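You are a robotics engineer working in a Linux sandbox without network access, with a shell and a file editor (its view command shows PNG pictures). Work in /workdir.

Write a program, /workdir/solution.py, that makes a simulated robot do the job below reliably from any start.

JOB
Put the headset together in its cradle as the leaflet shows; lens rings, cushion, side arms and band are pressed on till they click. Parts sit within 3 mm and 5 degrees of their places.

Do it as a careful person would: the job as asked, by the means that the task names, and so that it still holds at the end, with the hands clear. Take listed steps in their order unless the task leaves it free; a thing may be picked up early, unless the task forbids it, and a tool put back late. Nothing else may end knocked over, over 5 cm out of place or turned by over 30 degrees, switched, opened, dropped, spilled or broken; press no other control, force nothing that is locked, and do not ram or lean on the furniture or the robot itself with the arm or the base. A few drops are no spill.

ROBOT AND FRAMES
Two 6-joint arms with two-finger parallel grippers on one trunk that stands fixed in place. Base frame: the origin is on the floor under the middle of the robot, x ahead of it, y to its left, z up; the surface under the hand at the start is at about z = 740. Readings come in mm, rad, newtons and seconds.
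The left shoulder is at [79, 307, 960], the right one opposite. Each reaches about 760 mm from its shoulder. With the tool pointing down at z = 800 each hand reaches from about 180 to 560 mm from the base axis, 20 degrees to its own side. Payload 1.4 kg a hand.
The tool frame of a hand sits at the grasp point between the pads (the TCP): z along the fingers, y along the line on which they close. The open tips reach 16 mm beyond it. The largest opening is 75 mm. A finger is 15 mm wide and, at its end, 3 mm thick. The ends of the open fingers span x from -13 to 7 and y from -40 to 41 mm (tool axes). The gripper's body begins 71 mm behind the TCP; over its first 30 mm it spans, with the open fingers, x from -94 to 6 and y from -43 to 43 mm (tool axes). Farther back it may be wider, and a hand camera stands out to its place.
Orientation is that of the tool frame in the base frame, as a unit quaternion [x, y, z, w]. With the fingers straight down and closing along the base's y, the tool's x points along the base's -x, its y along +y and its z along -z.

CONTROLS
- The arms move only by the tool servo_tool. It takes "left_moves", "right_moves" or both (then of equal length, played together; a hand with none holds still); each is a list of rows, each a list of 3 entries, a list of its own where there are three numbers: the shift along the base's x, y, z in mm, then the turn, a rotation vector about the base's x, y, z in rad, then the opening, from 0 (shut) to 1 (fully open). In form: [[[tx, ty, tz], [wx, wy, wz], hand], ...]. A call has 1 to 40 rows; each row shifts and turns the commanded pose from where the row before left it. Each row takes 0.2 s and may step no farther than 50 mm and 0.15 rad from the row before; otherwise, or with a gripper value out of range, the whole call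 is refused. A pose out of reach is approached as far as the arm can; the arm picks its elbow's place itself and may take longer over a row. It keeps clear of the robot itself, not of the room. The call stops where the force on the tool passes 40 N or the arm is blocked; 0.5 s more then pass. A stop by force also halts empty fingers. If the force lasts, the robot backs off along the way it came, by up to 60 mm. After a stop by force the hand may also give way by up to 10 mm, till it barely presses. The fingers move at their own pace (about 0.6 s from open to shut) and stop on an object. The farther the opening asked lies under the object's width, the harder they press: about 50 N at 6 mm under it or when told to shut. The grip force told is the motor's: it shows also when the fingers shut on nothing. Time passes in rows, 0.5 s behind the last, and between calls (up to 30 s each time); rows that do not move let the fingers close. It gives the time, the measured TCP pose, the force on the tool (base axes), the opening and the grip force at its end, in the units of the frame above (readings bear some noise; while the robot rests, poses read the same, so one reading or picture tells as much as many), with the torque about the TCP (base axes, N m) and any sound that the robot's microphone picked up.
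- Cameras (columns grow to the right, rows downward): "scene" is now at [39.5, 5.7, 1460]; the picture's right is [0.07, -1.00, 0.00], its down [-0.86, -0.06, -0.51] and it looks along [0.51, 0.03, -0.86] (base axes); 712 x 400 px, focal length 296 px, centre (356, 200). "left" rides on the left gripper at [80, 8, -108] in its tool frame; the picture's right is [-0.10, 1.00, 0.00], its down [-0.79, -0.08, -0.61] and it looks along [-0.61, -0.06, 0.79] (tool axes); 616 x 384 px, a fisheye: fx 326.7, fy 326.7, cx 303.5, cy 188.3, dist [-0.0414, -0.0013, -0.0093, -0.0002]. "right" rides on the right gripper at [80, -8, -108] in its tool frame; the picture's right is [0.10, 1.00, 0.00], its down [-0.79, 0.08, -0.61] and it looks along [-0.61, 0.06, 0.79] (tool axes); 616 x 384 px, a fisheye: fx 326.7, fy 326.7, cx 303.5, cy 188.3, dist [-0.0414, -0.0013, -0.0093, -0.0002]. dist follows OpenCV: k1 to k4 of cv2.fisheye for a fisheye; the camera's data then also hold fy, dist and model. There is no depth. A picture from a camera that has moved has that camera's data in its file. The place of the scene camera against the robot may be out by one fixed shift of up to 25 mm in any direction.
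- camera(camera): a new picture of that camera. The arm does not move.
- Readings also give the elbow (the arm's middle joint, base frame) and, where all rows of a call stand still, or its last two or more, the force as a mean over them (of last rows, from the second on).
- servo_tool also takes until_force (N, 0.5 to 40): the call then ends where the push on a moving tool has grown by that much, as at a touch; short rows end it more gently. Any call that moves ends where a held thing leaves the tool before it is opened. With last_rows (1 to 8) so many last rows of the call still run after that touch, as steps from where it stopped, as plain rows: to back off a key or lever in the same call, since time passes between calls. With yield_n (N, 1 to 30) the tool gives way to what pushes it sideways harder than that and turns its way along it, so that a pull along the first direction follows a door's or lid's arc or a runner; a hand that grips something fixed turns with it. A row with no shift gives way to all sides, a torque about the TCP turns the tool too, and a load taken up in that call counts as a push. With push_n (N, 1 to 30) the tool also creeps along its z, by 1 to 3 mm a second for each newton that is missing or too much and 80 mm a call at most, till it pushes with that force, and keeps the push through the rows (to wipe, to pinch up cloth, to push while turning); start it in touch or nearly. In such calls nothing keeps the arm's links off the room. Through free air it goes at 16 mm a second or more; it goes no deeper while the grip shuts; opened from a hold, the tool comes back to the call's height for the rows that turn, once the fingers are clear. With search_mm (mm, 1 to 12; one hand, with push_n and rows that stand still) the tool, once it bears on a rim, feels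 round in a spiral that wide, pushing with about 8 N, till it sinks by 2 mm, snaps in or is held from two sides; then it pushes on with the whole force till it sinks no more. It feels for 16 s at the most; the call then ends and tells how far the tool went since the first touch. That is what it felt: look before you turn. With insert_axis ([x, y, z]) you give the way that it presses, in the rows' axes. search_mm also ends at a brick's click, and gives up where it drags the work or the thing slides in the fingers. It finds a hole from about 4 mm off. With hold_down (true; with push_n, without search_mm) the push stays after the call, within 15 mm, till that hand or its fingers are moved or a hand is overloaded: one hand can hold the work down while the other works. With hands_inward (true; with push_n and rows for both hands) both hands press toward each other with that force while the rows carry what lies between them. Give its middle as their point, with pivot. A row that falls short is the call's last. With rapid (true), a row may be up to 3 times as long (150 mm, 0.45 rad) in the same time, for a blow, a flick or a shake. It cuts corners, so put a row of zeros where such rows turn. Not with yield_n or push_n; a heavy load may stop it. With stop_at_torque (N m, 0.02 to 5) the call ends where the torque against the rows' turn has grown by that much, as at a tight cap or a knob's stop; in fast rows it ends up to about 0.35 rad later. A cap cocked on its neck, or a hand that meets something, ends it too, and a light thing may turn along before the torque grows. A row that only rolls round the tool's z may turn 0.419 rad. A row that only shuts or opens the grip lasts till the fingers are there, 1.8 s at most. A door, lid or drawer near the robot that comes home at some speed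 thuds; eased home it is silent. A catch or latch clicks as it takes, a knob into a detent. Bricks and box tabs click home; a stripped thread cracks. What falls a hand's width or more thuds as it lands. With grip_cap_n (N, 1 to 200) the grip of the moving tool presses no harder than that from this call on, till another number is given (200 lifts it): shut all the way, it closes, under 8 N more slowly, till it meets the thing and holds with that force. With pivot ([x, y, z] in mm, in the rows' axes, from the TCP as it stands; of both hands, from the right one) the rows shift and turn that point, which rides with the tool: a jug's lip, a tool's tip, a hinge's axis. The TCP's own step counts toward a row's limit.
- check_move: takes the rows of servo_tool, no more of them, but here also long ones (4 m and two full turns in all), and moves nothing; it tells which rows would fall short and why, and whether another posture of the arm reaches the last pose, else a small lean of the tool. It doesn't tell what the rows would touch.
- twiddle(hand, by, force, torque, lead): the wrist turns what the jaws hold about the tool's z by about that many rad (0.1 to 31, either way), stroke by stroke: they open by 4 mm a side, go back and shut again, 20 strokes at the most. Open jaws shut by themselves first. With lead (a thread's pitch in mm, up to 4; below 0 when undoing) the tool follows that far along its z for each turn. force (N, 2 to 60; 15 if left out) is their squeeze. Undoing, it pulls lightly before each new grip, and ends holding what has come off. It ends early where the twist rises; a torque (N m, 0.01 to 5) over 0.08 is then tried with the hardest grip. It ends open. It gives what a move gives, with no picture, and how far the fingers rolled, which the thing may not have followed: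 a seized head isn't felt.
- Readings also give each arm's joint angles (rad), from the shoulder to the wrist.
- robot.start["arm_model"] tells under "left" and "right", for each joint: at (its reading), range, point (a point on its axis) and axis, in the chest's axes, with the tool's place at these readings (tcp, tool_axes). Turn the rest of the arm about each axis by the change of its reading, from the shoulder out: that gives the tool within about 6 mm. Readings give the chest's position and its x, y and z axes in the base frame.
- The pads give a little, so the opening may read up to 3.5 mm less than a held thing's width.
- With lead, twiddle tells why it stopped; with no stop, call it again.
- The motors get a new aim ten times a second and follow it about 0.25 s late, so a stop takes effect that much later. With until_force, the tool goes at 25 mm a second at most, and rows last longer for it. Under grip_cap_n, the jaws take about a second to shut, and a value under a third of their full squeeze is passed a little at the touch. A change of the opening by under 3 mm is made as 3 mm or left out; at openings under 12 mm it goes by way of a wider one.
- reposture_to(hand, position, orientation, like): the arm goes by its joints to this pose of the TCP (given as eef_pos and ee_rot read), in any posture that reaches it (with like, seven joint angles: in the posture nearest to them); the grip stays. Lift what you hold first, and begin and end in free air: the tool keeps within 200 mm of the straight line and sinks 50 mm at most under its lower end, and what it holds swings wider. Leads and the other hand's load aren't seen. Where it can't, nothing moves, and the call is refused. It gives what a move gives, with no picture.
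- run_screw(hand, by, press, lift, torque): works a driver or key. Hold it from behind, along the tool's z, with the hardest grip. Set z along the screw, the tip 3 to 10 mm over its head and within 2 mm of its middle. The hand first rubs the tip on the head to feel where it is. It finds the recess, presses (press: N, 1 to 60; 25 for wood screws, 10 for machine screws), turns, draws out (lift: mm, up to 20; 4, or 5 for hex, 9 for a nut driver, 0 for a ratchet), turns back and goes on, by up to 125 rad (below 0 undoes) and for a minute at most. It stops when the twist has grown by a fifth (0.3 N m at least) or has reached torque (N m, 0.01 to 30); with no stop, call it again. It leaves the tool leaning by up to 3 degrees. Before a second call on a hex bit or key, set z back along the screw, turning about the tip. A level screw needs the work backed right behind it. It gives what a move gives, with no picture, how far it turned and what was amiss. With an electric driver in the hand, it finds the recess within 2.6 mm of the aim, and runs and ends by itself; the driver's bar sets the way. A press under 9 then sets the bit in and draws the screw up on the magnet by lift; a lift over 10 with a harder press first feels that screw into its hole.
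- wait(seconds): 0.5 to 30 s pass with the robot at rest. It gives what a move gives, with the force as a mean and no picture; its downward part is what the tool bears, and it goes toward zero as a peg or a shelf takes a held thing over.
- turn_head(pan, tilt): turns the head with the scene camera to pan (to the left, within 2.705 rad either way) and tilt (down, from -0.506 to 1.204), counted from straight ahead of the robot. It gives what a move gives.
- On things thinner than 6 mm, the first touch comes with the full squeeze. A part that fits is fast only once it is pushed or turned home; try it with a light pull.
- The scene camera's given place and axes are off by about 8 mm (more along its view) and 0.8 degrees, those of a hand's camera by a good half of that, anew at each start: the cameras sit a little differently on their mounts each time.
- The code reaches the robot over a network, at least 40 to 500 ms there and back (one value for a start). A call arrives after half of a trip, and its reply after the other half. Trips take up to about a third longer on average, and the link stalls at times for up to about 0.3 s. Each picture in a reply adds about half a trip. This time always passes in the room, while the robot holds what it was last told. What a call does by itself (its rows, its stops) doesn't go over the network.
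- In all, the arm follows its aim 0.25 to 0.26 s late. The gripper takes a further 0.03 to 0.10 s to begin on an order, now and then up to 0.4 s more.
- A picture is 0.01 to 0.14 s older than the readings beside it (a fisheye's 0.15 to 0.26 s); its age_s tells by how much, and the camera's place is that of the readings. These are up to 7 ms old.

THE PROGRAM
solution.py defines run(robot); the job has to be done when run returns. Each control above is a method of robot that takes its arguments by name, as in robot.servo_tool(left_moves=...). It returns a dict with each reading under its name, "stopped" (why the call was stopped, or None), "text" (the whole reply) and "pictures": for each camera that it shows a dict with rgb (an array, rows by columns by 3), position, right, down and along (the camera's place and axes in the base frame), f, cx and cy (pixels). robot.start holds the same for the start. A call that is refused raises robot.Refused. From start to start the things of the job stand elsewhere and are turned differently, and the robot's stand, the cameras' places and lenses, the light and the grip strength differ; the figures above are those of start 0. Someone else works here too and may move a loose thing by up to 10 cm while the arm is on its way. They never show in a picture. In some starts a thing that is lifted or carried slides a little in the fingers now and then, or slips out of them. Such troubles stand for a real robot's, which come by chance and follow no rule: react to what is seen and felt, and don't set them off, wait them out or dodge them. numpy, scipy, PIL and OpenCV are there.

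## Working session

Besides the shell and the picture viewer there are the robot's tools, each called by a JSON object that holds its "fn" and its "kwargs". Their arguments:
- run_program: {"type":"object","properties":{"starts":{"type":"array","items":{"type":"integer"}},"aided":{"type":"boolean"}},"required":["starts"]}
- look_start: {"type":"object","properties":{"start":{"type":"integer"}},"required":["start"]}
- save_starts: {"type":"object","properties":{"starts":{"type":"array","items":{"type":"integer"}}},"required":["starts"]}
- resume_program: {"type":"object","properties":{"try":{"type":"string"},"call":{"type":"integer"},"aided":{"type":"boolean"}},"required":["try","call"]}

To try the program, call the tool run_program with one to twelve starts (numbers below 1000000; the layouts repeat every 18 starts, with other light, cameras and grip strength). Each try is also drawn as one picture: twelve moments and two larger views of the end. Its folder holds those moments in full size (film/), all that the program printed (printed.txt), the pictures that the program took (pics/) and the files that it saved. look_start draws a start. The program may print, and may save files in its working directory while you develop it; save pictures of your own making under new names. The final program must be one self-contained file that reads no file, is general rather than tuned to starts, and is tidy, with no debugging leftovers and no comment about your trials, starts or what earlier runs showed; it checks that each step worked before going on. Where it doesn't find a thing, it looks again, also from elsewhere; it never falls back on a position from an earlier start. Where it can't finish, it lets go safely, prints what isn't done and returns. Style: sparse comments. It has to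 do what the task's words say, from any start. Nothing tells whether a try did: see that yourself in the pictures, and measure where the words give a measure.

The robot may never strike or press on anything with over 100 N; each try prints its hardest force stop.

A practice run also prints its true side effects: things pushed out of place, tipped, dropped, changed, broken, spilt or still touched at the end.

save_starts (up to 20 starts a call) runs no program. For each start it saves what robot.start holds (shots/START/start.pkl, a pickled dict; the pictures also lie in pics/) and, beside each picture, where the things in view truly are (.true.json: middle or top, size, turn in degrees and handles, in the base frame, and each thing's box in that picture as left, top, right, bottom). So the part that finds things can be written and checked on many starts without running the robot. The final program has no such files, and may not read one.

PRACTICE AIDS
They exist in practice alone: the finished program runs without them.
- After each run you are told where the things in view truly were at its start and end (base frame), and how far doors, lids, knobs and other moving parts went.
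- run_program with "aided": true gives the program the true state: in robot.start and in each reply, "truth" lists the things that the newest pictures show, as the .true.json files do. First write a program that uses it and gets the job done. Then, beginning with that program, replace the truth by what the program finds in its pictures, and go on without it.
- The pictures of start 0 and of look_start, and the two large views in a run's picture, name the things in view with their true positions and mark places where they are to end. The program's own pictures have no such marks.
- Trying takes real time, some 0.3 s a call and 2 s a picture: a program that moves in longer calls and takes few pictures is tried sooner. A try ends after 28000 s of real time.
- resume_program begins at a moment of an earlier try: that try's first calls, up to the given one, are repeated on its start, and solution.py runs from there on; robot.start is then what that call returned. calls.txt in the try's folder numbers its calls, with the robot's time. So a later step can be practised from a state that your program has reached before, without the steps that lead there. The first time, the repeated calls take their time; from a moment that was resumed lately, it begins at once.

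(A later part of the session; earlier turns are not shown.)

View /workdir/pics/leaf.png

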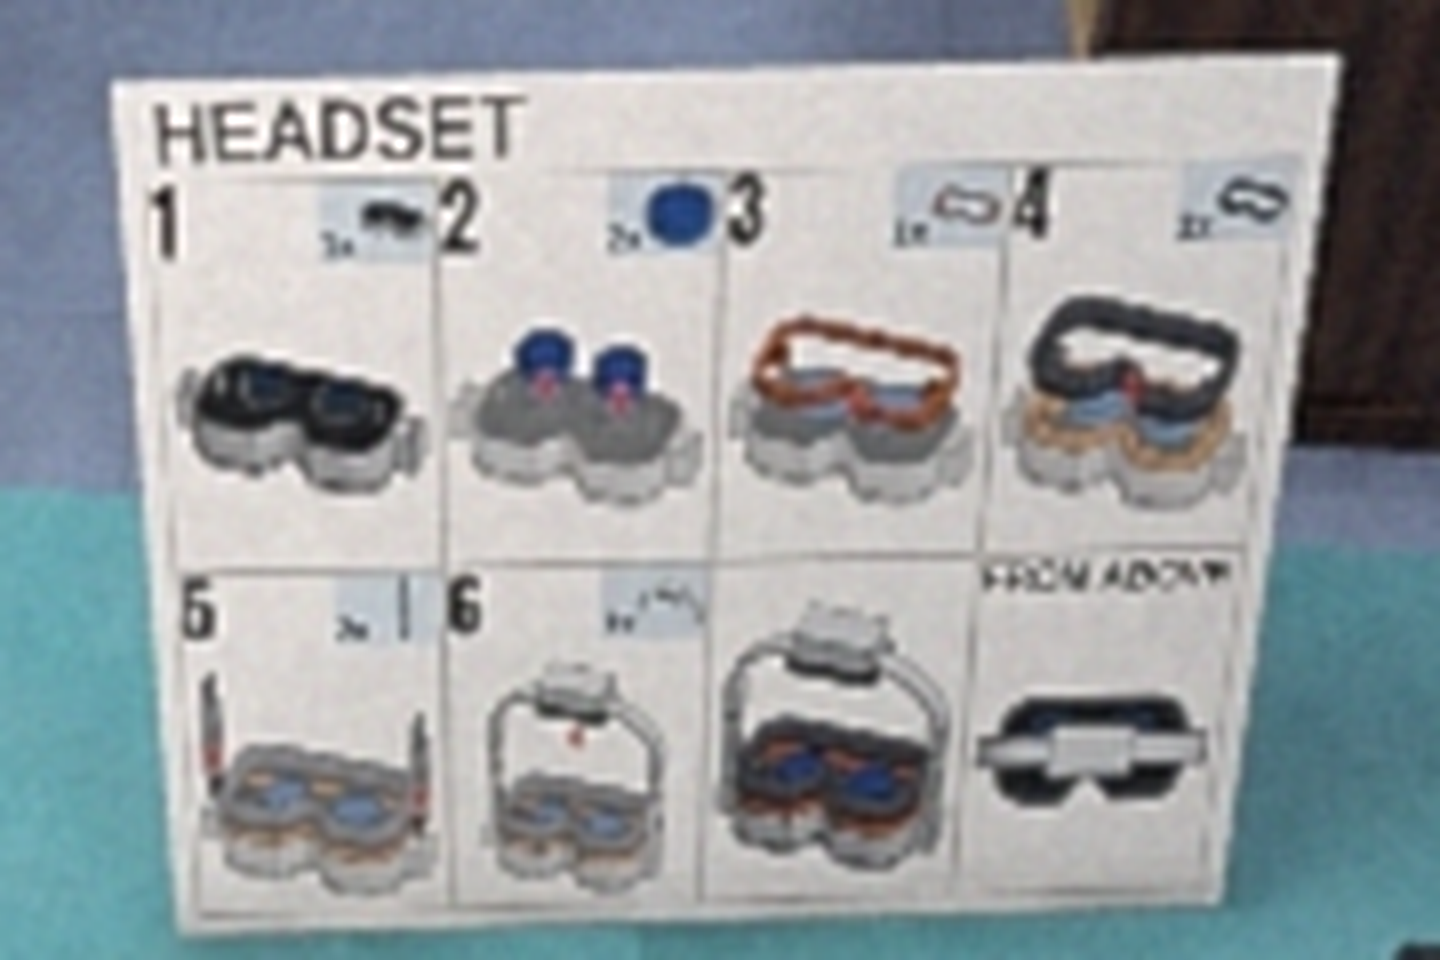

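View /workdir/pics/sc0.png

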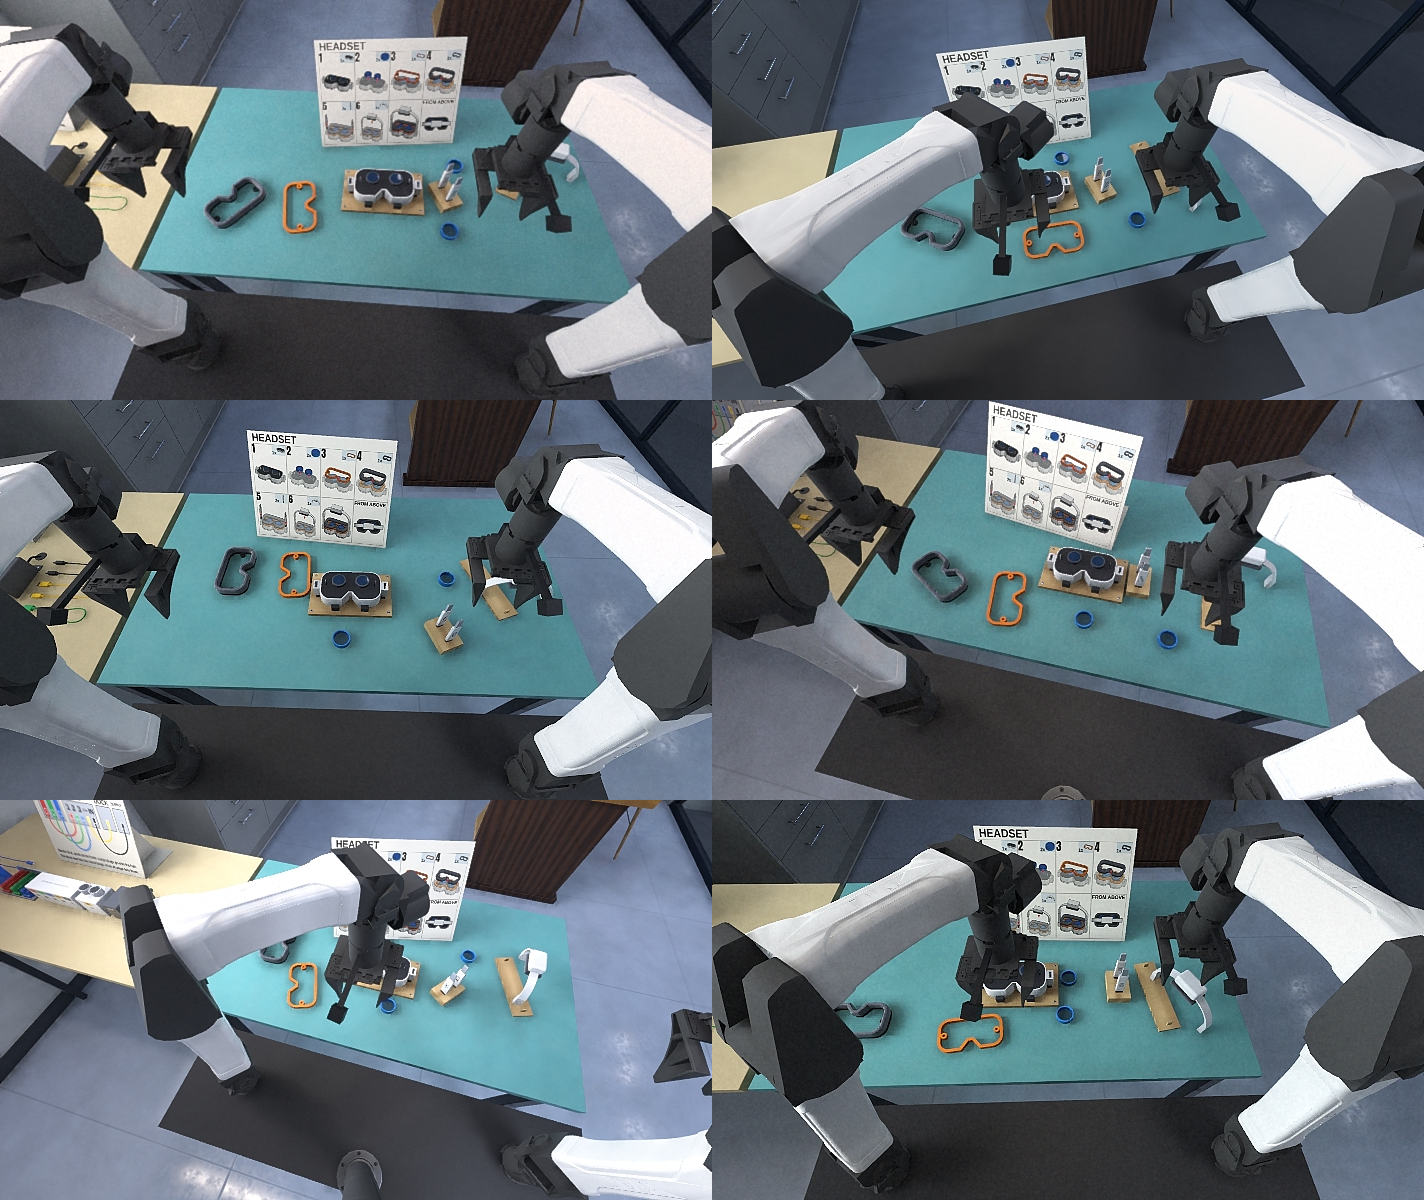

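View /workdir/pics/sc1.png

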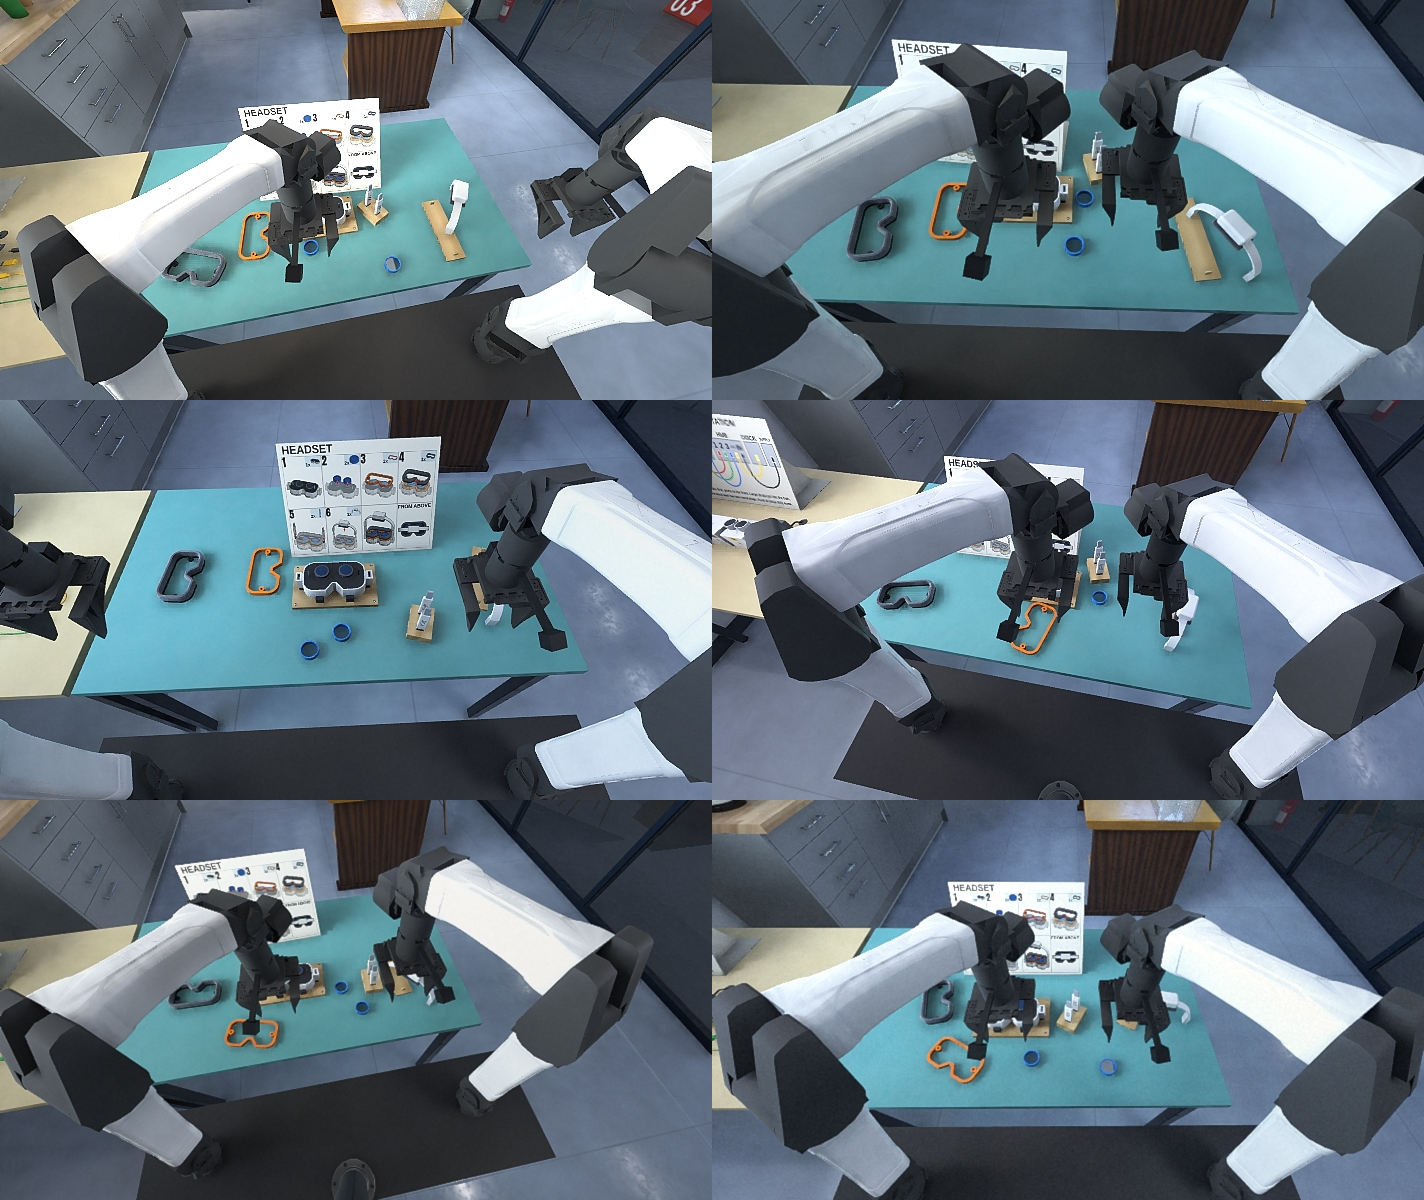

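View /workdir/pics/sc2.png

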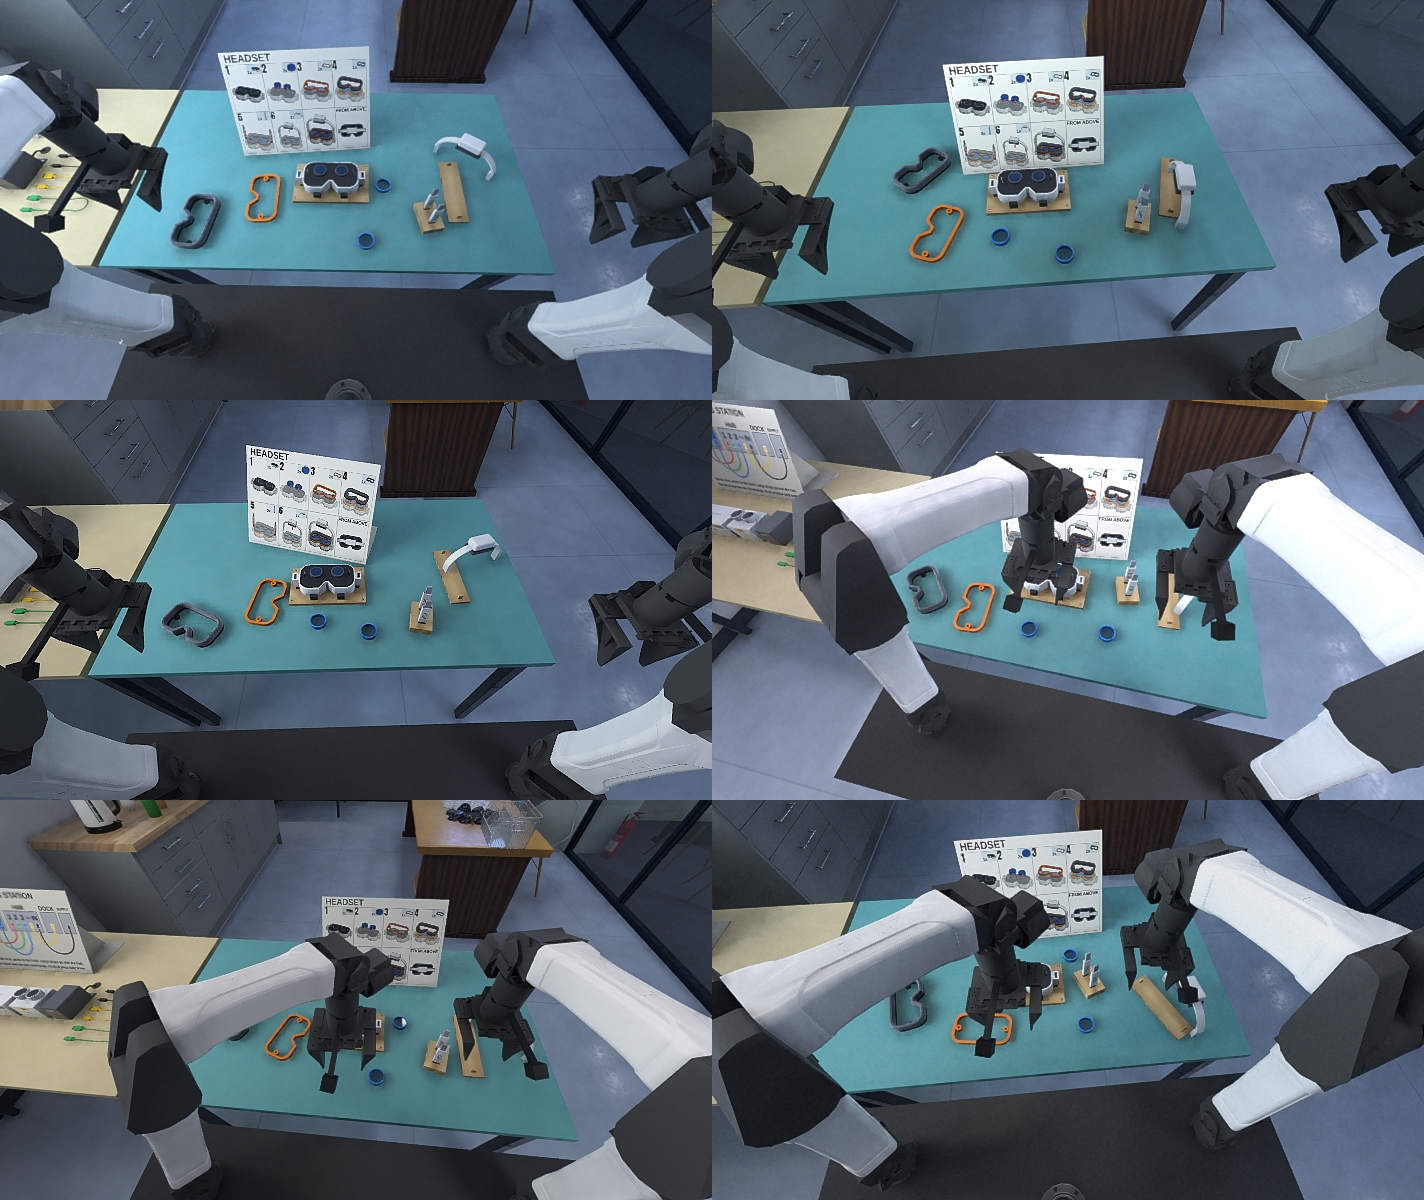

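```bash
mkdir -p /workdir/dev && cd /workdir && cat > solution.py <<'EOF'
import numpy as np, pickle, time, os
from scipy.spatial.transform import Rotation as Rot

def pose(r, h):
    return np.array(r[h+'_eef_pos'], float), Rot.from_quat(r[h+'_ee_rot'])

def run(robot):
    print(os.getcwd(), os.listdir('.'))
    print([a for a in dir(robot) if not a.startswith('_')])
    r = robot.start
    print({k: v for k, v in r.items() if k not in ('pictures', 'text', 'arm_model')})
    t = time.time()
    r = robot.servo_tool(right_moves=[[[20, 0, 0], [0, 0, 0], 1.0]] * 3)
    print(time.time() - t, r['text'], list(r['pictures']), list(r))
    for i in range(3):
        t = time.time()
        r = robot.servo_tool(right_moves=[[[0, 0, 0], [0, 0, 0], 1.0]] * 2)
        print(time.time() - t, r['clock'], r['right_eef_pos'], r['right_ee_rot'], r['right_contact_force'])
    for i in range(6):
        r = robot.servo_tool(right_moves=[[[1, 0, 0], [0, 0, 0], 1.0]])
        print(r['clock'], r['right_eef_pos'], r['right_ee_rot'], r['right_contact_force'])
    for i in range(6):
        r = robot.servo_tool(right_moves=[[[0, 1, 0], [0, 0, 0], 1.0]])
        print(r['clock'], r['right_eef_pos'], r['right_ee_rot'], r['right_contact_force'])
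    for i in range(6):
        r = robot.servo_tool(right_moves=[[[0, 0, 1], [0, 0, 0], 1.0]])
        print(r['clock'], r['right_eef_pos'], r['right_ee_rot'], r['right_contact_force'])
    for i in range(6):
        r = robot.servo_tool(right_moves=[[[0, 0, -1], [0, 0, 0], 1.0]])
        print(r['clock'], r['right_eef_pos'], r['right_ee_rot'], r['right_contact_force'])
    t = time.time()
    r = robot.camera(camera='right')
    print(time.time() - t, r['text'], list(r['pictures']), list(r))
    r = robot.wait(seconds=0.5)
    print(r['text'])
    r = robot.check_move(right_moves=[[[500, 0, 0], [0, 0, 0], 1.0]])
    print(r)
    r = robot.turn_head(pan=0, tilt=1.0)
    print(r['text'], list(r['pictures']))
EOF
```

```text
(no output)
```

{"fn": "run_program", "kwargs": {"starts": [0], "aided": true}}

```text
start 0: the program ran to its end; ended at 37 s after 32 calls; force stops 0; side effects: none; picture: runs/003_start0/film.png
truly, at the start (base frame, mm): spacer frame middle [436.0, 202.0, 746.0], turned 10.0 degrees; lens ring middle [386.0, -210.0, 747.0], turned 65.0 degrees; side arm middle [475.0, -214.0, 807.0], turned 24.0 degrees; lens ring middle [607.0, -246.0, 747.0], turned 18.0 degrees; side arm middle [516.0, -196.0, 807.0], turned 24.0 degrees; face cushion middle [434.0, 383.0, 754.0], turned 141.0 degrees; battery band middle [618.0, -498.0, 794.0], turned 72.0 degrees; slotted block middle [496.0, -205.0, 752.0], turned 24.0 degrees; headset visor middle [500.0, -30.0, 783.0], turned -90.0 degrees; band rest middle [608.0, -432.0, 751.0], turned -28.0 degrees
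truly, at the end (base frame, mm): spacer frame middle [436.0, 202.0, 746.0], turned 10.0 degrees; lens ring middle [386.0, -210.0, 747.0], turned 65.0 degrees; side arm middle [475.0, -214.0, 807.0], turned 24.0 degrees; lens ring middle [607.0, -246.0, 747.0], turned 18.0 degrees; side arm middle [516.0, -196.0, 807.0], turned 24.0 degrees; face cushion middle [434.0, 383.0, 754.0], turned 141.0 degrees; battery band middle [618.0, -498.0, 794.0], turned 72.0 degrees; slotted block middle [496.0, -205.0, 752.0], turned 24.0 degrees; headset visor middle [500.0, -30.0, 783.0], turned -90.0 degrees; band rest middle [608.0, -432.0, 751.0], turned -28.0 degrees
: row 1 (row 1: joint 4 at its end (1 is at the shoulder); short by 444.0 mm and 0.0 rad; no clear posture reaches the last pose from here)', 'right hand would fall short': 'row 1 (row 1: joint 4 at its end (1 is at the shoulder); short by 444.0 mm and 0.0 rad; no clear posture reaches the last pose from here)', 'truth': [{'name': 'spacer frame', 'centre': [436.0, 202.0, 746.0], 'size': [162.0, 90.0, 12.0], 'yaw': 10.0, 'tilt': 0, 'foot_top_z': [740.0, 752.0]}, {'name': 'lens ring', 'centre': [386.0, -210.0, 747.0], 'size': [47.0, 47.0, 15.0], 'yaw': 65.0, 'tilt': 0, 'foot_top_z': [740.0, 755.0]}, {'name': 'side arm', 'centre': [475.0, -214.0, 807.0], 'size': [9.0, 24.0, 123.0], 'yaw': 24.0, 'tilt': 0, 'foot_top_z': [746.0, 869.0]}, {'name': 'lens ring', 'centre': [607.0, -246.0, 747.0], 'size': [47.0, 47.0, 15.0], 'yaw': 18.0, 'tilt': 0, 'foot_top_z': [740.0, 755.0]}, {'name': 'side arm', 'centre': [516.0, -196.0, 807.0], 'size': [9.0, 24.0, 123.0], 'yaw': 24.0, 'tilt': 0, 'foot_top_z': [746.0, 869.0]}, {'name': 'face cushion', 'centre': [434.0, 383.0, 754.0], 'size': [165.0, 93.0, 28.0], 'yaw': 141.0, 'tilt': 0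, 'foot_top_z': [740.0, 767.0]}, {'name': 'battery band', 'centre': [618.0, -498.0, 794.0], 'size': [201.0, 48.0, 108.0], 'yaw': 72.0, 'tilt': 0, 'foot_top_z': [740.0, 848.0]}, {'name': 'slotted block', 'centre': [496.0, -205.0, 752.0], 'size': [90.0, 60.0, 24.0], 'yaw': 24.0, 'tilt': 0, 'foot_top_z': [740.0, 764.0]}, {'name': 'headset visor', 'centre': [500.0, -30.0, 783.0], 'size': [204.0, 94.0, 63.0], 'yaw': -90.0, 'tilt': 0, 'foot_top_z': [752.0, 815.0]}, {'name': 'band rest', 'centre': [608.0, -432.0, 751.0], 'size': [216.0, 60.0, 22.0], 'yaw': -28.0, 'tilt': 0, 'foot_top_z': [740.0, 762.0]}], 'pictures': {}}
clock: 36.5
left_eef_pos: [301.0, 401.7, 1011.1]
left_ee_rot: [-0.001, 1.0, 0.007, -0.001]
left_contact_force: [0.1, 0.1, -0.5]
left_wrist_torque: [-0.03, -0.02, 0.01]
left_width: 74.9
left_finger_force: 0.0
left_joint angles: [-0.335, 0.119, 0.0, 1.576, 1.445, 1.585, -0.333]
left_elbow: [108.9, 317.0, 1221.9]
right_eef_pos: [381.1, -233.5, 988.1]
right_ee_rot: [-0.001, 1.0, 0.004, 0.006]
right_contact_force: [0.1, -0.4, 1.5]
right_wrist_torque: [0.01, 0.01, 0.03]
right_width: 74.9
right_finger_force: 0.1
right_joint angles: [0.176, 0.375, 0.0, 1.344, 1.408, 1.564, 0.175]
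right_elbow: [175.1, -279.0, 1206.1]
chest position: [-0.0, -0.0, 960.2]
chest axes: [[1.0, 0.0, 0.0], [0.0, 1.0, 0.0], [0.0, 0.0, 1.0]]
head pan, tilt: [0.0, 1.002] []
```

```bash
cd /workdir; ls -R runs/003_start0 | head -60; cut -c1-700 runs/003_start0/printed.txt | head -120; cat runs/003_start0/calls.txt | head -8
```

```text
runs/003_start0:
calls.txt
film
film.png
pics
printed.txt
solution.py

runs/003_start0/film:
00_0s.png
01_5s.png
02_5s.png
03_11s.png
04_17s.png
05_17s.png
06_22s.png
07_22s.png
08_28s.png
09_35s.png
10_35s.png
11_37s.png

runs/003_start0/pics:
000_left.json
000_left.png
000_right.json
000_right.png
000_scene.json
000_scene.png
034_right.json
034_right.png
/workdir/runs/003_start0 ['.link', 'solution.py', 'printed.txt', 'pics']
['Refused', 'start']
{'stopped': None, 'clock': 0.0, 'left_eef_pos': [301.0, 401.6, 1011.0], 'left_ee_rot': [-0.001, 1.0, 0.006, -0.002], 'left_contact_force': [0.3, 1.1, -1.2], 'left_wrist_torque': [0.01, 0.0, 0.07], 'left_width': 74.9, 'left_finger_force': 0.0, 'left_joint angles': [-0.335, 0.119, 0.0, 1.576, 1.445, 1.583, -0.333], 'left_elbow': [108.9, 317.0, 1221.9], 'right_eef_pos': [314.4, -238.3, 984.6], 'right_ee_rot': [0.0, 1.0, 0.004, 0.002], 'right_contact_force': [-0.5, -0.3, -0.5], 'right_wrist_torque': [0.0, 0.0, -0.03], 'right_width': 74.9, 'right_finger_force': 0.0, 'right_joint angles': [0.201, 0.119, 0.0, 1.681, 1.337, 1.564, 0.201], 'right_elbow': [110.0, -289.9, 1221.9], 'chest position': [-0
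0.9470276832580566 clock: 1.4
left_eef_pos: [300.9, 401.7, 1011.0]
left_ee_rot: [-0.001, 1.0, 0.007, -0.001]
left_contact_force: [1.0, 0.6, 0.2]
left_wrist_torque: [0.01, -0.02, 0.01]
left_width: 74.9
left_finger_force: 0.1
left_joint angles: [-0.335, 0.119, 0.0, 1.576, 1.445, 1.585, -0.333]
left_elbow: [108.9, 317.0, 1221.9]
right_eef_pos: [372.7, -237.2, 986.1]
right_ee_rot: [0.001, 1.0, 0.004, 0.005]
right_contact_force: [-5.6, 0.3, -2.4]
right_wrist_torque: [-0.03, -0.04, -0.04]
right_width: 74.9
right_finger_force: 0.1
right_joint angles: [0.171, 0.339, 0.0, 1.401, 1.389, 1.564, 0.173]
right_elbow: [166.1, -282.0, 1209.1]
right joints allow a turn about the tool's z of: [1.92, -2.269]
chest position: [-0.0, -0.0, 960.2]
chest axes: [[1.0, 0.0, 0.0], [0.0, 1.0, 0.0], [0.0, 0.0, 1.0]]
head pan, tilt: [0.066, 1.033] [] ['stopped', 'text', 'clock', 'left_eef_pos', 'left_ee_rot', 'left_contact_force', 'left_wrist_torque', 'left_width', 'left_finger_force', 'left_joint angles', 'left_elbow', 'right_eef_pos', 'right_ee_rot', 'right_contact_force', 'right_wrist_torque', 'right_width', 'right_finger_force', 'right_joint angles', 'right_elbow', "right joints allow a turn about the tool's z of", 'chest position', 'chest axes', 'head pan, tilt', 'truth', 'pictures']
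0.6614663600921631 2.6 [373.0, -237.1, 986.2] [0.001, 1.0, 0.004, 0.006] [-3.0, -0.1, -2.3]
0.6737825870513916 4.0 [373.1, -237.1, 986.2] [0.001, 1.0, 0.004, 0.006] [-2.4, -0.1, -1.5]
0.888498067855835 5.3 [373.2, -237.1, 986.2] [0.001, 1.0, 0.004, 0.006] [-2.5, 0.1, -0.9]
6.4 [374.5, -237.0, 986.0] [0.001, 1.0, 0.004, 0.005] [-2.5, 0.2, -2.4]
7.6 [375.2, -237.1, 985.6] [0.001, 1.0, 0.004, 0.005] [-2.0, 0.3, -0.4]
8.7 [376.6, -236.7, 985.3] [0.001, 1.0, 0.004, 0.005] [-3.0, -0.2, -1.0]
9.8 [378.0, -237.1, 985.0] [0.001, 1.0, 0.004, 0.005] [-2.9, 0.5, -1.2]
10.9 [378.6, -237.2, 985.8] [0.001, 1.0, 0.004, 0.005] [-1.1, 0.8, -0.2]
12.0 [379.5, -237.0, 985.7] [0.001, 1.0, 0.004, 0.004] [-2.9, 0.2, -1.3]
13.2 [379.6, -236.9, 985.8] [0.001, 1.0, 0.004, 0.005] [-0.6, 0.1, -0.5]
14.3 [379.3, -236.4, 985.7] [0.0, 1.0, 0.004, 0.004] [-3.6, -0.1, -1.4]
15.5 [379.4, -235.7, 985.6] [0.0, 1.0, 0.004, 0.004] [-1.9, -1.4, -1.7]
16.6 [379.3, -235.4, 985.6] [-0.001, 1.0, 0.004, 0.004] [-2.8, -0.1, -1.5]
17.7 [379.3, -235.2, 985.6] [-0.001, 1.0, 0.004, 0.004] [-3.1, -0.1, -0.8]
18.8 [379.3, -234.7, 985.6] [-0.001, 1.0, 0.004, 0.005] [-3.5, -1.3, -1.5]
20.0 [379.2, -234.6, 986.8] [-0.001, 1.0, 0.004, 0.005] [-3.5, -0.1, -1.5]
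21.1 [379.2, -234.6, 987.2] [-0.001, 1.0, 0.004, 0.005] [-4.6, -1.6, -3.0]
22.2 [379.9, -234.6, 989.2] [-0.001, 1.0, 0.004, 0.006] [-4.2, -1.6, -1.0]
23.3 [380.2, -234.5, 989.4] [-0.001, 1.0, 0.004, 0.005] [-3.0, -1.8, -1.3]
24.5 [380.4, -234.2, 990.4] [-0.001, 1.0, 0.004, 0.005] [-2.6, -1.4, -1.2]
25.7 [379.9, -234.1, 991.3] [-0.001, 1.0, 0.004, 0.004] [-3.5, -1.1, -1.5]
26.8 [380.2, -234.0, 991.2] [-0.001, 1.0, 0.004, 0.005] [-1.9, -0.8, -0.4]
27.9 [380.3, -233.9, 991.3] [-0.001, 1.0, 0.004, 0.005] [-0.4, -0.6, 0.7]
29.1 [380.7, -234.1, 991.0] [-0.001, 1.0, 0.004, 0.006] [0.3, -0.4, -0.1]
30.4 [380.6, -234.1, 989.4] [-0.001, 1.0, 0.004, 0.005] [1.3, -0.4, 0.9]
31.4 [380.9, -233.6, 988.6] [-0.001, 1.0, 0.004, 0.006] [0.3, 0.5, 0.6]
32.5 [381.3, -233.7, 988.2] [-0.001, 1.0, 0.004, 0.006] [1.6, -0.1, 1.3]
2.130403995513916 taken ['right'] ['stopped', 'text', 'taken', 'truth', 'pictures']
clock: 34.5
left_eef_pos: [301.0, 401.7, 1011.1]
left_ee_rot: [-0.001, 1.0, 0.007, -0.001]
left_contact_force: [-0.1, -0.5, -0.9]
left_mean force: [-0.1, 0.09, 0.0]
left_wrist_torque: [0.01, 0.01, 0.0]
left_width: 74.9
left_finger_force: 0.1
left_joint angles: [-0.335, 0.119, 0.0, 1.576, 1.445, 1.585, -0.333]
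left_elbow: [108.9, 317.0, 1221.9]
right_eef_pos: [381.2, -233.7, 988.1]
right_ee_rot: [-0.001, 1.0, 0.004, 0.006]
right_contact_force: [0.4, 0.0, 0.9]
right_mean force: [0.81, -0.51, 1.02]
right_wrist_torque: [-0.02, 0.02, 0.03]
right_width: 74.9
right_finger_force: 0.0
right_joint angles: [0.176, 0.375, 0.0, 1.344, 1.408, 1.564, 0.175]
right_elbow: [175.1, -279.0, 1206.1]
chest position: [-0.0, -0.0, 960.2]
chest axes: [[1.0, 0.0, 0.0], [0.0, 1.0, 0.0], [0.0, 0.0, 1.0]]
head pan, tilt: [0.066, 1.033]
{'stopped': None, 'text': 'right hand would fall short: row 1 (row 1: joint 4 at its end (1 is at the shoulder); short by 444.0 mm and 0.0 rad; no clear posture reaches the last pose from here)', 'right hand would fall short': 'row 1 (row 1: joint 4 at its end (1 is at the shoulder); short by 444.0 mm and 0.0 rad; no clear posture reaches the last pose from here)', 'truth': [{'name': 'spacer frame', 'centre': [436.0, 202.0, 746.0], 'size': [162.0, 90.0, 12.0], 'yaw': 10.0, 'tilt': 0, 'foot_top_z': [740.0, 752.0]}, {'name': 'lens ring', 'centre': [386.0, -210.0, 747.0], 'size': [47.0, 47.0, 15.0], 'yaw': 65.0, 'tilt': 0, 'foot_top_z': [740.0, 755.0]}, {'name': 'side arm', 'centre': [475.0, -2
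clock: 36.5
left_eef_pos: [301.0, 401.7, 1011.1]
left_ee_rot: [-0.001, 1.0, 0.007, -0.001]
left_contact_force: [0.1, 0.1, -0.5]
left_wrist_torque: [-0.03, -0.02, 0.01]
left_width: 74.9
left_finger_force: 0.0
left_joint angles: [-0.335, 0.119, 0.0, 1.576, 1.445, 1.585, -0.333]
left_elbow: [108.9, 317.0, 1221.9]
right_eef_pos: [381.1, -233.5, 988.1]
right_ee_rot: [-0.001, 1.0, 0.004, 0.006]
right_contact_force: [0.1, -0.4, 1.5]
right_wrist_torque: [0.01, 0.01, 0.03]
right_width: 74.9
right_finger_force: 0.1
right_joint angles: [0.176, 0.375, 0.0, 1.344, 1.408, 1.564, 0.175]
right_elbow: [175.1, -279.0, 1206.1]
chest position: [-0.0, -0.0, 960.2]
chest axes: [[1.0, 0.0, 0.0], [0.0, 1.0, 0.0], [0.0, 0.0, 1.0]]
head pan, tilt: [0.0, 1.002] []
1 1.4 s servo_tool
2 2.6 s servo_tool
3 4.0 s servo_tool
4 5.3 s servo_tool
5 6.4 s servo_tool
6 7.6 s servo_tool
7 8.7 s servo_tool
8 9.8 s servo_tool
```

View /workdir/runs/003_start0/film.png

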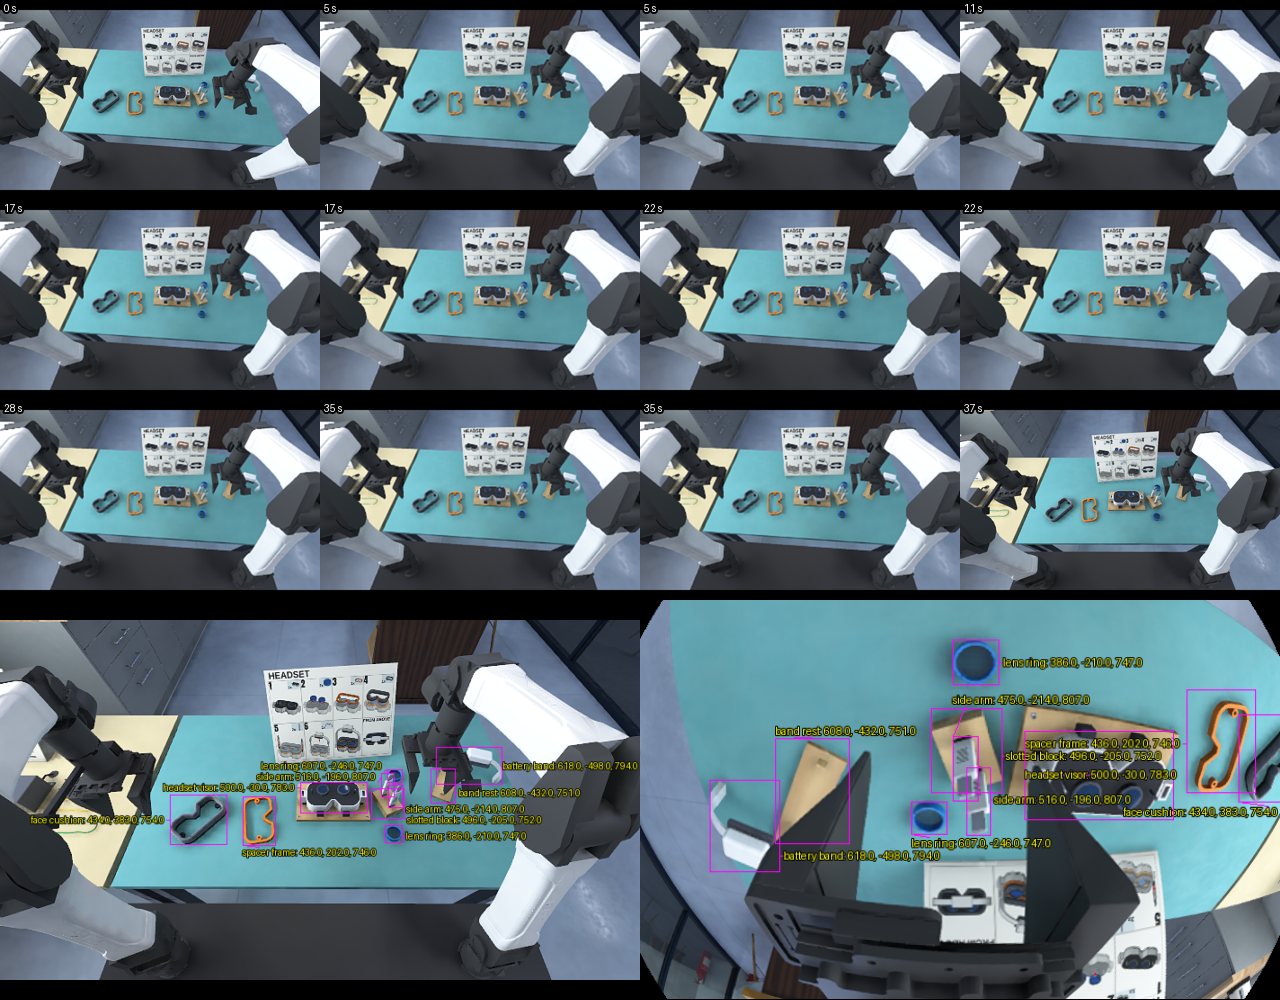

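```bash
cd /workdir/dev && cat > kin.py <<'EOF'
import numpy as np, pickle
from scipy.spatial.transform import Rotation as Rot
R0 = np.diag([-1., 1., -1.])
def rotv(v): return Rot.from_rotvec(v).as_matrix()
def rz(a): return rotv([0,0,a])
def logr(R): return Rot.from_matrix(R).as_rotvec()
class Kin:
    def __init__(s, m, chest=(0,0,960.)):
        idx=[0,1,3,4,5,6]
        s.at=np.array(m['at'])[idx]; s.rng=np.array(m['range'])[idx]
        s.pt=np.array(m['point'])[idx]+chest; s.ax=np.array(m['axis'])[idx]
        s.ax/=np.linalg.norm(s.ax,axis=1)[:,None]
        s.tcp=np.array(m['tcp'])+chest; s.R=Rot.from_matrix(np.array(m['tool_axes']).T).as_matrix()
    def fk(s,q,jac=False):
        R=np.eye(3); t=np.zeros(3); A=[];P=[]
        for i in range(6):
            A.append(R@s.ax[i]); P.append(R@s.pt[i]+t)
            Ri=rotv(s.ax[i]*(q[i]-s.at[i]))
            t=R@(s.pt[i]-Ri@s.pt[i])+t; R=R@Ri
        p=R@s.tcp+t; Rt=R@s.R
        if not jac: return p,Rt
        A=np.array(A);P=np.array(P)
        return p,Rt,np.vstack([np.cross(A,p-P).T,A.T]),P
    def ik(s,p,R,q=None):
        q=s.at.copy() if q is None else np.array(q,float)
        for it in range(60):
            pp,RR,J,_=s.fk(q,True)
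            e=np.r_[(p-pp)/200,logr(R@RR.T)]
            if np.linalg.norm(e)<1e-4: return q,True
            J=J.copy(); J[:3]/=200
            d=np.linalg.solve(J.T@J+1e-3*np.eye(6),J.T@e)
            d*=min(1,0.4/np.abs(d).max())
            q=q+d
        return q,False
    def margin(s,q): return np.minimum(q-s.rng[:,0],s.rng[:,1]-q)
if __name__=='__main__':
    d=pickle.load(open('../shots/0/start.pkl','rb'))
    k=Kin(d['arm_model']['right'])
    np.set_printoptions(precision=2,suppress=True,linewidth=200)
    print(k.fk(np.array([0.176, 0.375, 1.344, 1.408, 1.564, 0.175])))
    for z in (750,820,870,950,1000,1050):
        print('z',z)
        for r in (150,200,250,300,400,500,550,600,630,660):
            q,ok=k.ik(np.array([60.+r,-300,z]),R0)
            print('  r',r,ok,q,k.margin(q).min().round(2))
EOF
python3 kin.py
```

```text
(array([ 381.46, -233.89,  988.04]), array([[-1.  , -0.  ,  0.01],
       [-0.  ,  1.  ,  0.01],
       [-0.01,  0.01, -1.  ]]))
z 750
  r 150 True [-0.    0.24  2.69  0.22  1.57 -0.  ] 0.37
  r 200 True [-0.    0.37  2.48  0.3   1.57 -0.  ] 0.58
  r 250 True [-0.    0.49  2.26  0.4   1.57 -0.  ] 0.8
  r 300 True [-0.    0.62  2.02  0.51  1.57 -0.  ] 1.03
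  r 400 True [-0.    0.91  1.45  0.78  1.57  0.  ] 0.75
  r 500 False [-0.    1.38  0.5   1.24  1.57  0.  ] 0.3
  r 550 False [-0.    1.44  0.4   1.28  1.57  0.  ] 0.26
  r 600 False [-0.    1.47  0.33  1.28  1.57  0.  ] 0.26
  r 630 False [-0.    1.49  0.31  1.25  1.57  0.  ] 0.27
  r 660 False [-0.    1.5   0.29  1.22  1.57  0.  ] 0.25
z 820
  r 150 True [-0.   -0.07  2.58  0.63  1.57 -0.  ] 0.47
  r 200 True [-0.    0.12  2.39  0.63  1.57 -0.  ] 0.66
  r 250 True [-0.    0.28  2.18  0.68  1.57 -0.  ] 0.86
  r 300 True [-0.    0.44  1.95  0.75  1.57 -0.  ] 0.79
  r 400 True [-0.    0.79  1.37  0.98  1.57  0.  ] 0.55
  r 500 False [-0.    1.34  0.33  1.47  1.57  0.  ] 0.07
  r 550 False [-0.    1.37  0.28  1.43  1.57  0.  ] 0.1
  r 600 False [-0.    1.31  0.44  1.34  1.57  0.  ] 0.19
  r 630 False [-0.    1.41  0.22  1.3   1.57  0.  ] 0.19
  r 660 False [-0.    1.42  0.21  1.32  1.57  0.  ] 0.17
z 870
  r 150 True [-0.   -0.21  2.46  0.89  1.57 -0.  ] 0.59
  r 200 True [-0.   -0.    2.28  0.86  1.57 -0.  ] 0.67
  r 250 True [-0.    0.18  2.08  0.88  1.57 -0.  ] 0.65
  r 300 True [-0.    0.35  1.85  0.93  1.57 -0.  ] 0.6
  r 400 True [-0.    0.73  1.27  1.15  1.57  0.  ] 0.39
  r 500 False [-0.    1.1   0.62  1.38  1.57  0.  ] 0.16
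  r 550 False [-0.    1.32  0.2   1.55  1.57  0.  ] -0.01
  r 600 False [-0.    1.35  0.18  1.53  1.57  0.  ] 0.01
  r 630 False [-0.    1.37  0.17  1.51  1.57  0.  ] 0.02
  r 660 False [0.   1.38 0.16 1.5  1.57 0.  ] 0.04
z 950
  r 150 True [-0.   -0.3   2.2   1.24  1.57 -0.  ] 0.29
  r 200 True [-0.   -0.1   2.04  1.2   1.57 -0.  ] 0.33
  r 250 True [-0.    0.09  1.85  1.2   1.57 -0.  ] 0.34
  r 300 True [-0.    0.28  1.62  1.24  1.57 -0.  ] 0.3
  r 400 True [-0.    0.72  0.97  1.46  1.57  0.  ] 0.08
  r 500 False [-0.    1.22  0.09  1.8   1.57  0.  ] -0.27
  r 550 False [-0.    1.26  0.08  1.76  1.57  0.  ] -0.22
  r 600 False [0.   1.28 0.08 1.71 1.57 0.  ] -0.18
  r 630 False [0.   1.3  0.08 1.69 1.57 0.  ] -0.15
  r 660 False [0.   1.31 0.08 1.67 1.57 0.  ] -0.13
z 1000
  r 150 True [-0.   -0.29  2.    1.44  1.57 -0.  ] 0.1
  r 200 True [-0.   -0.1   1.85  1.4   1.57 -0.  ] 0.14
  r 250 True [-0.    0.08  1.66  1.4   1.57 -0.  ] 0.14
  r 300 True [-0.    0.28  1.42  1.44  1.57 -0.  ] 0.1
  r 400 True [-0.    0.81  0.59  1.73  1.57  0.  ] -0.2
  r 500 False [-0.    1.15  0.08  1.88  1.57  0.  ] -0.34
  r 550 False [-0.    1.18  0.08  1.83  1.57  0.  ] -0.29
  r 600 False [0.   1.21 0.08 1.78 1.57 0.  ] -0.24
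  r 630 False [0.   1.23 0.08 1.75 1.57 0.  ] -0.22
  r 660 False [0.   1.24 0.08 1.73 1.57 0.  ] -0.19
z 1050
  r 150 True [-0.   -0.26  1.77  1.63  1.57 -0.  ] -0.1
  r 200 True [-0.   -0.07  1.62  1.6   1.57 -0.  ] -0.06
  r 250 True [-0.    0.12  1.42  1.6   1.57 -0.  ] -0.07
  r 300 True [-0.    0.33  1.16  1.65  1.57 -0.  ] -0.12
  r 400 False [-0.    0.98  0.08  2.07  1.57  0.  ] -0.53
  r 500 False [-0.    1.08  0.08  1.95  1.57  0.  ] -0.41
  r 550 False [0.   1.11 0.08 1.89 1.57 0.  ] -0.36
  r 600 False [0.   1.15 0.08 1.84 1.57 0.  ] -0.31
  r 630 False [0.   1.16 0.08 1.81 1.57 0.  ] -0.28
  r 660 False [0.   1.18 0.08 1.79 1.57 0.  ] -0.25
```

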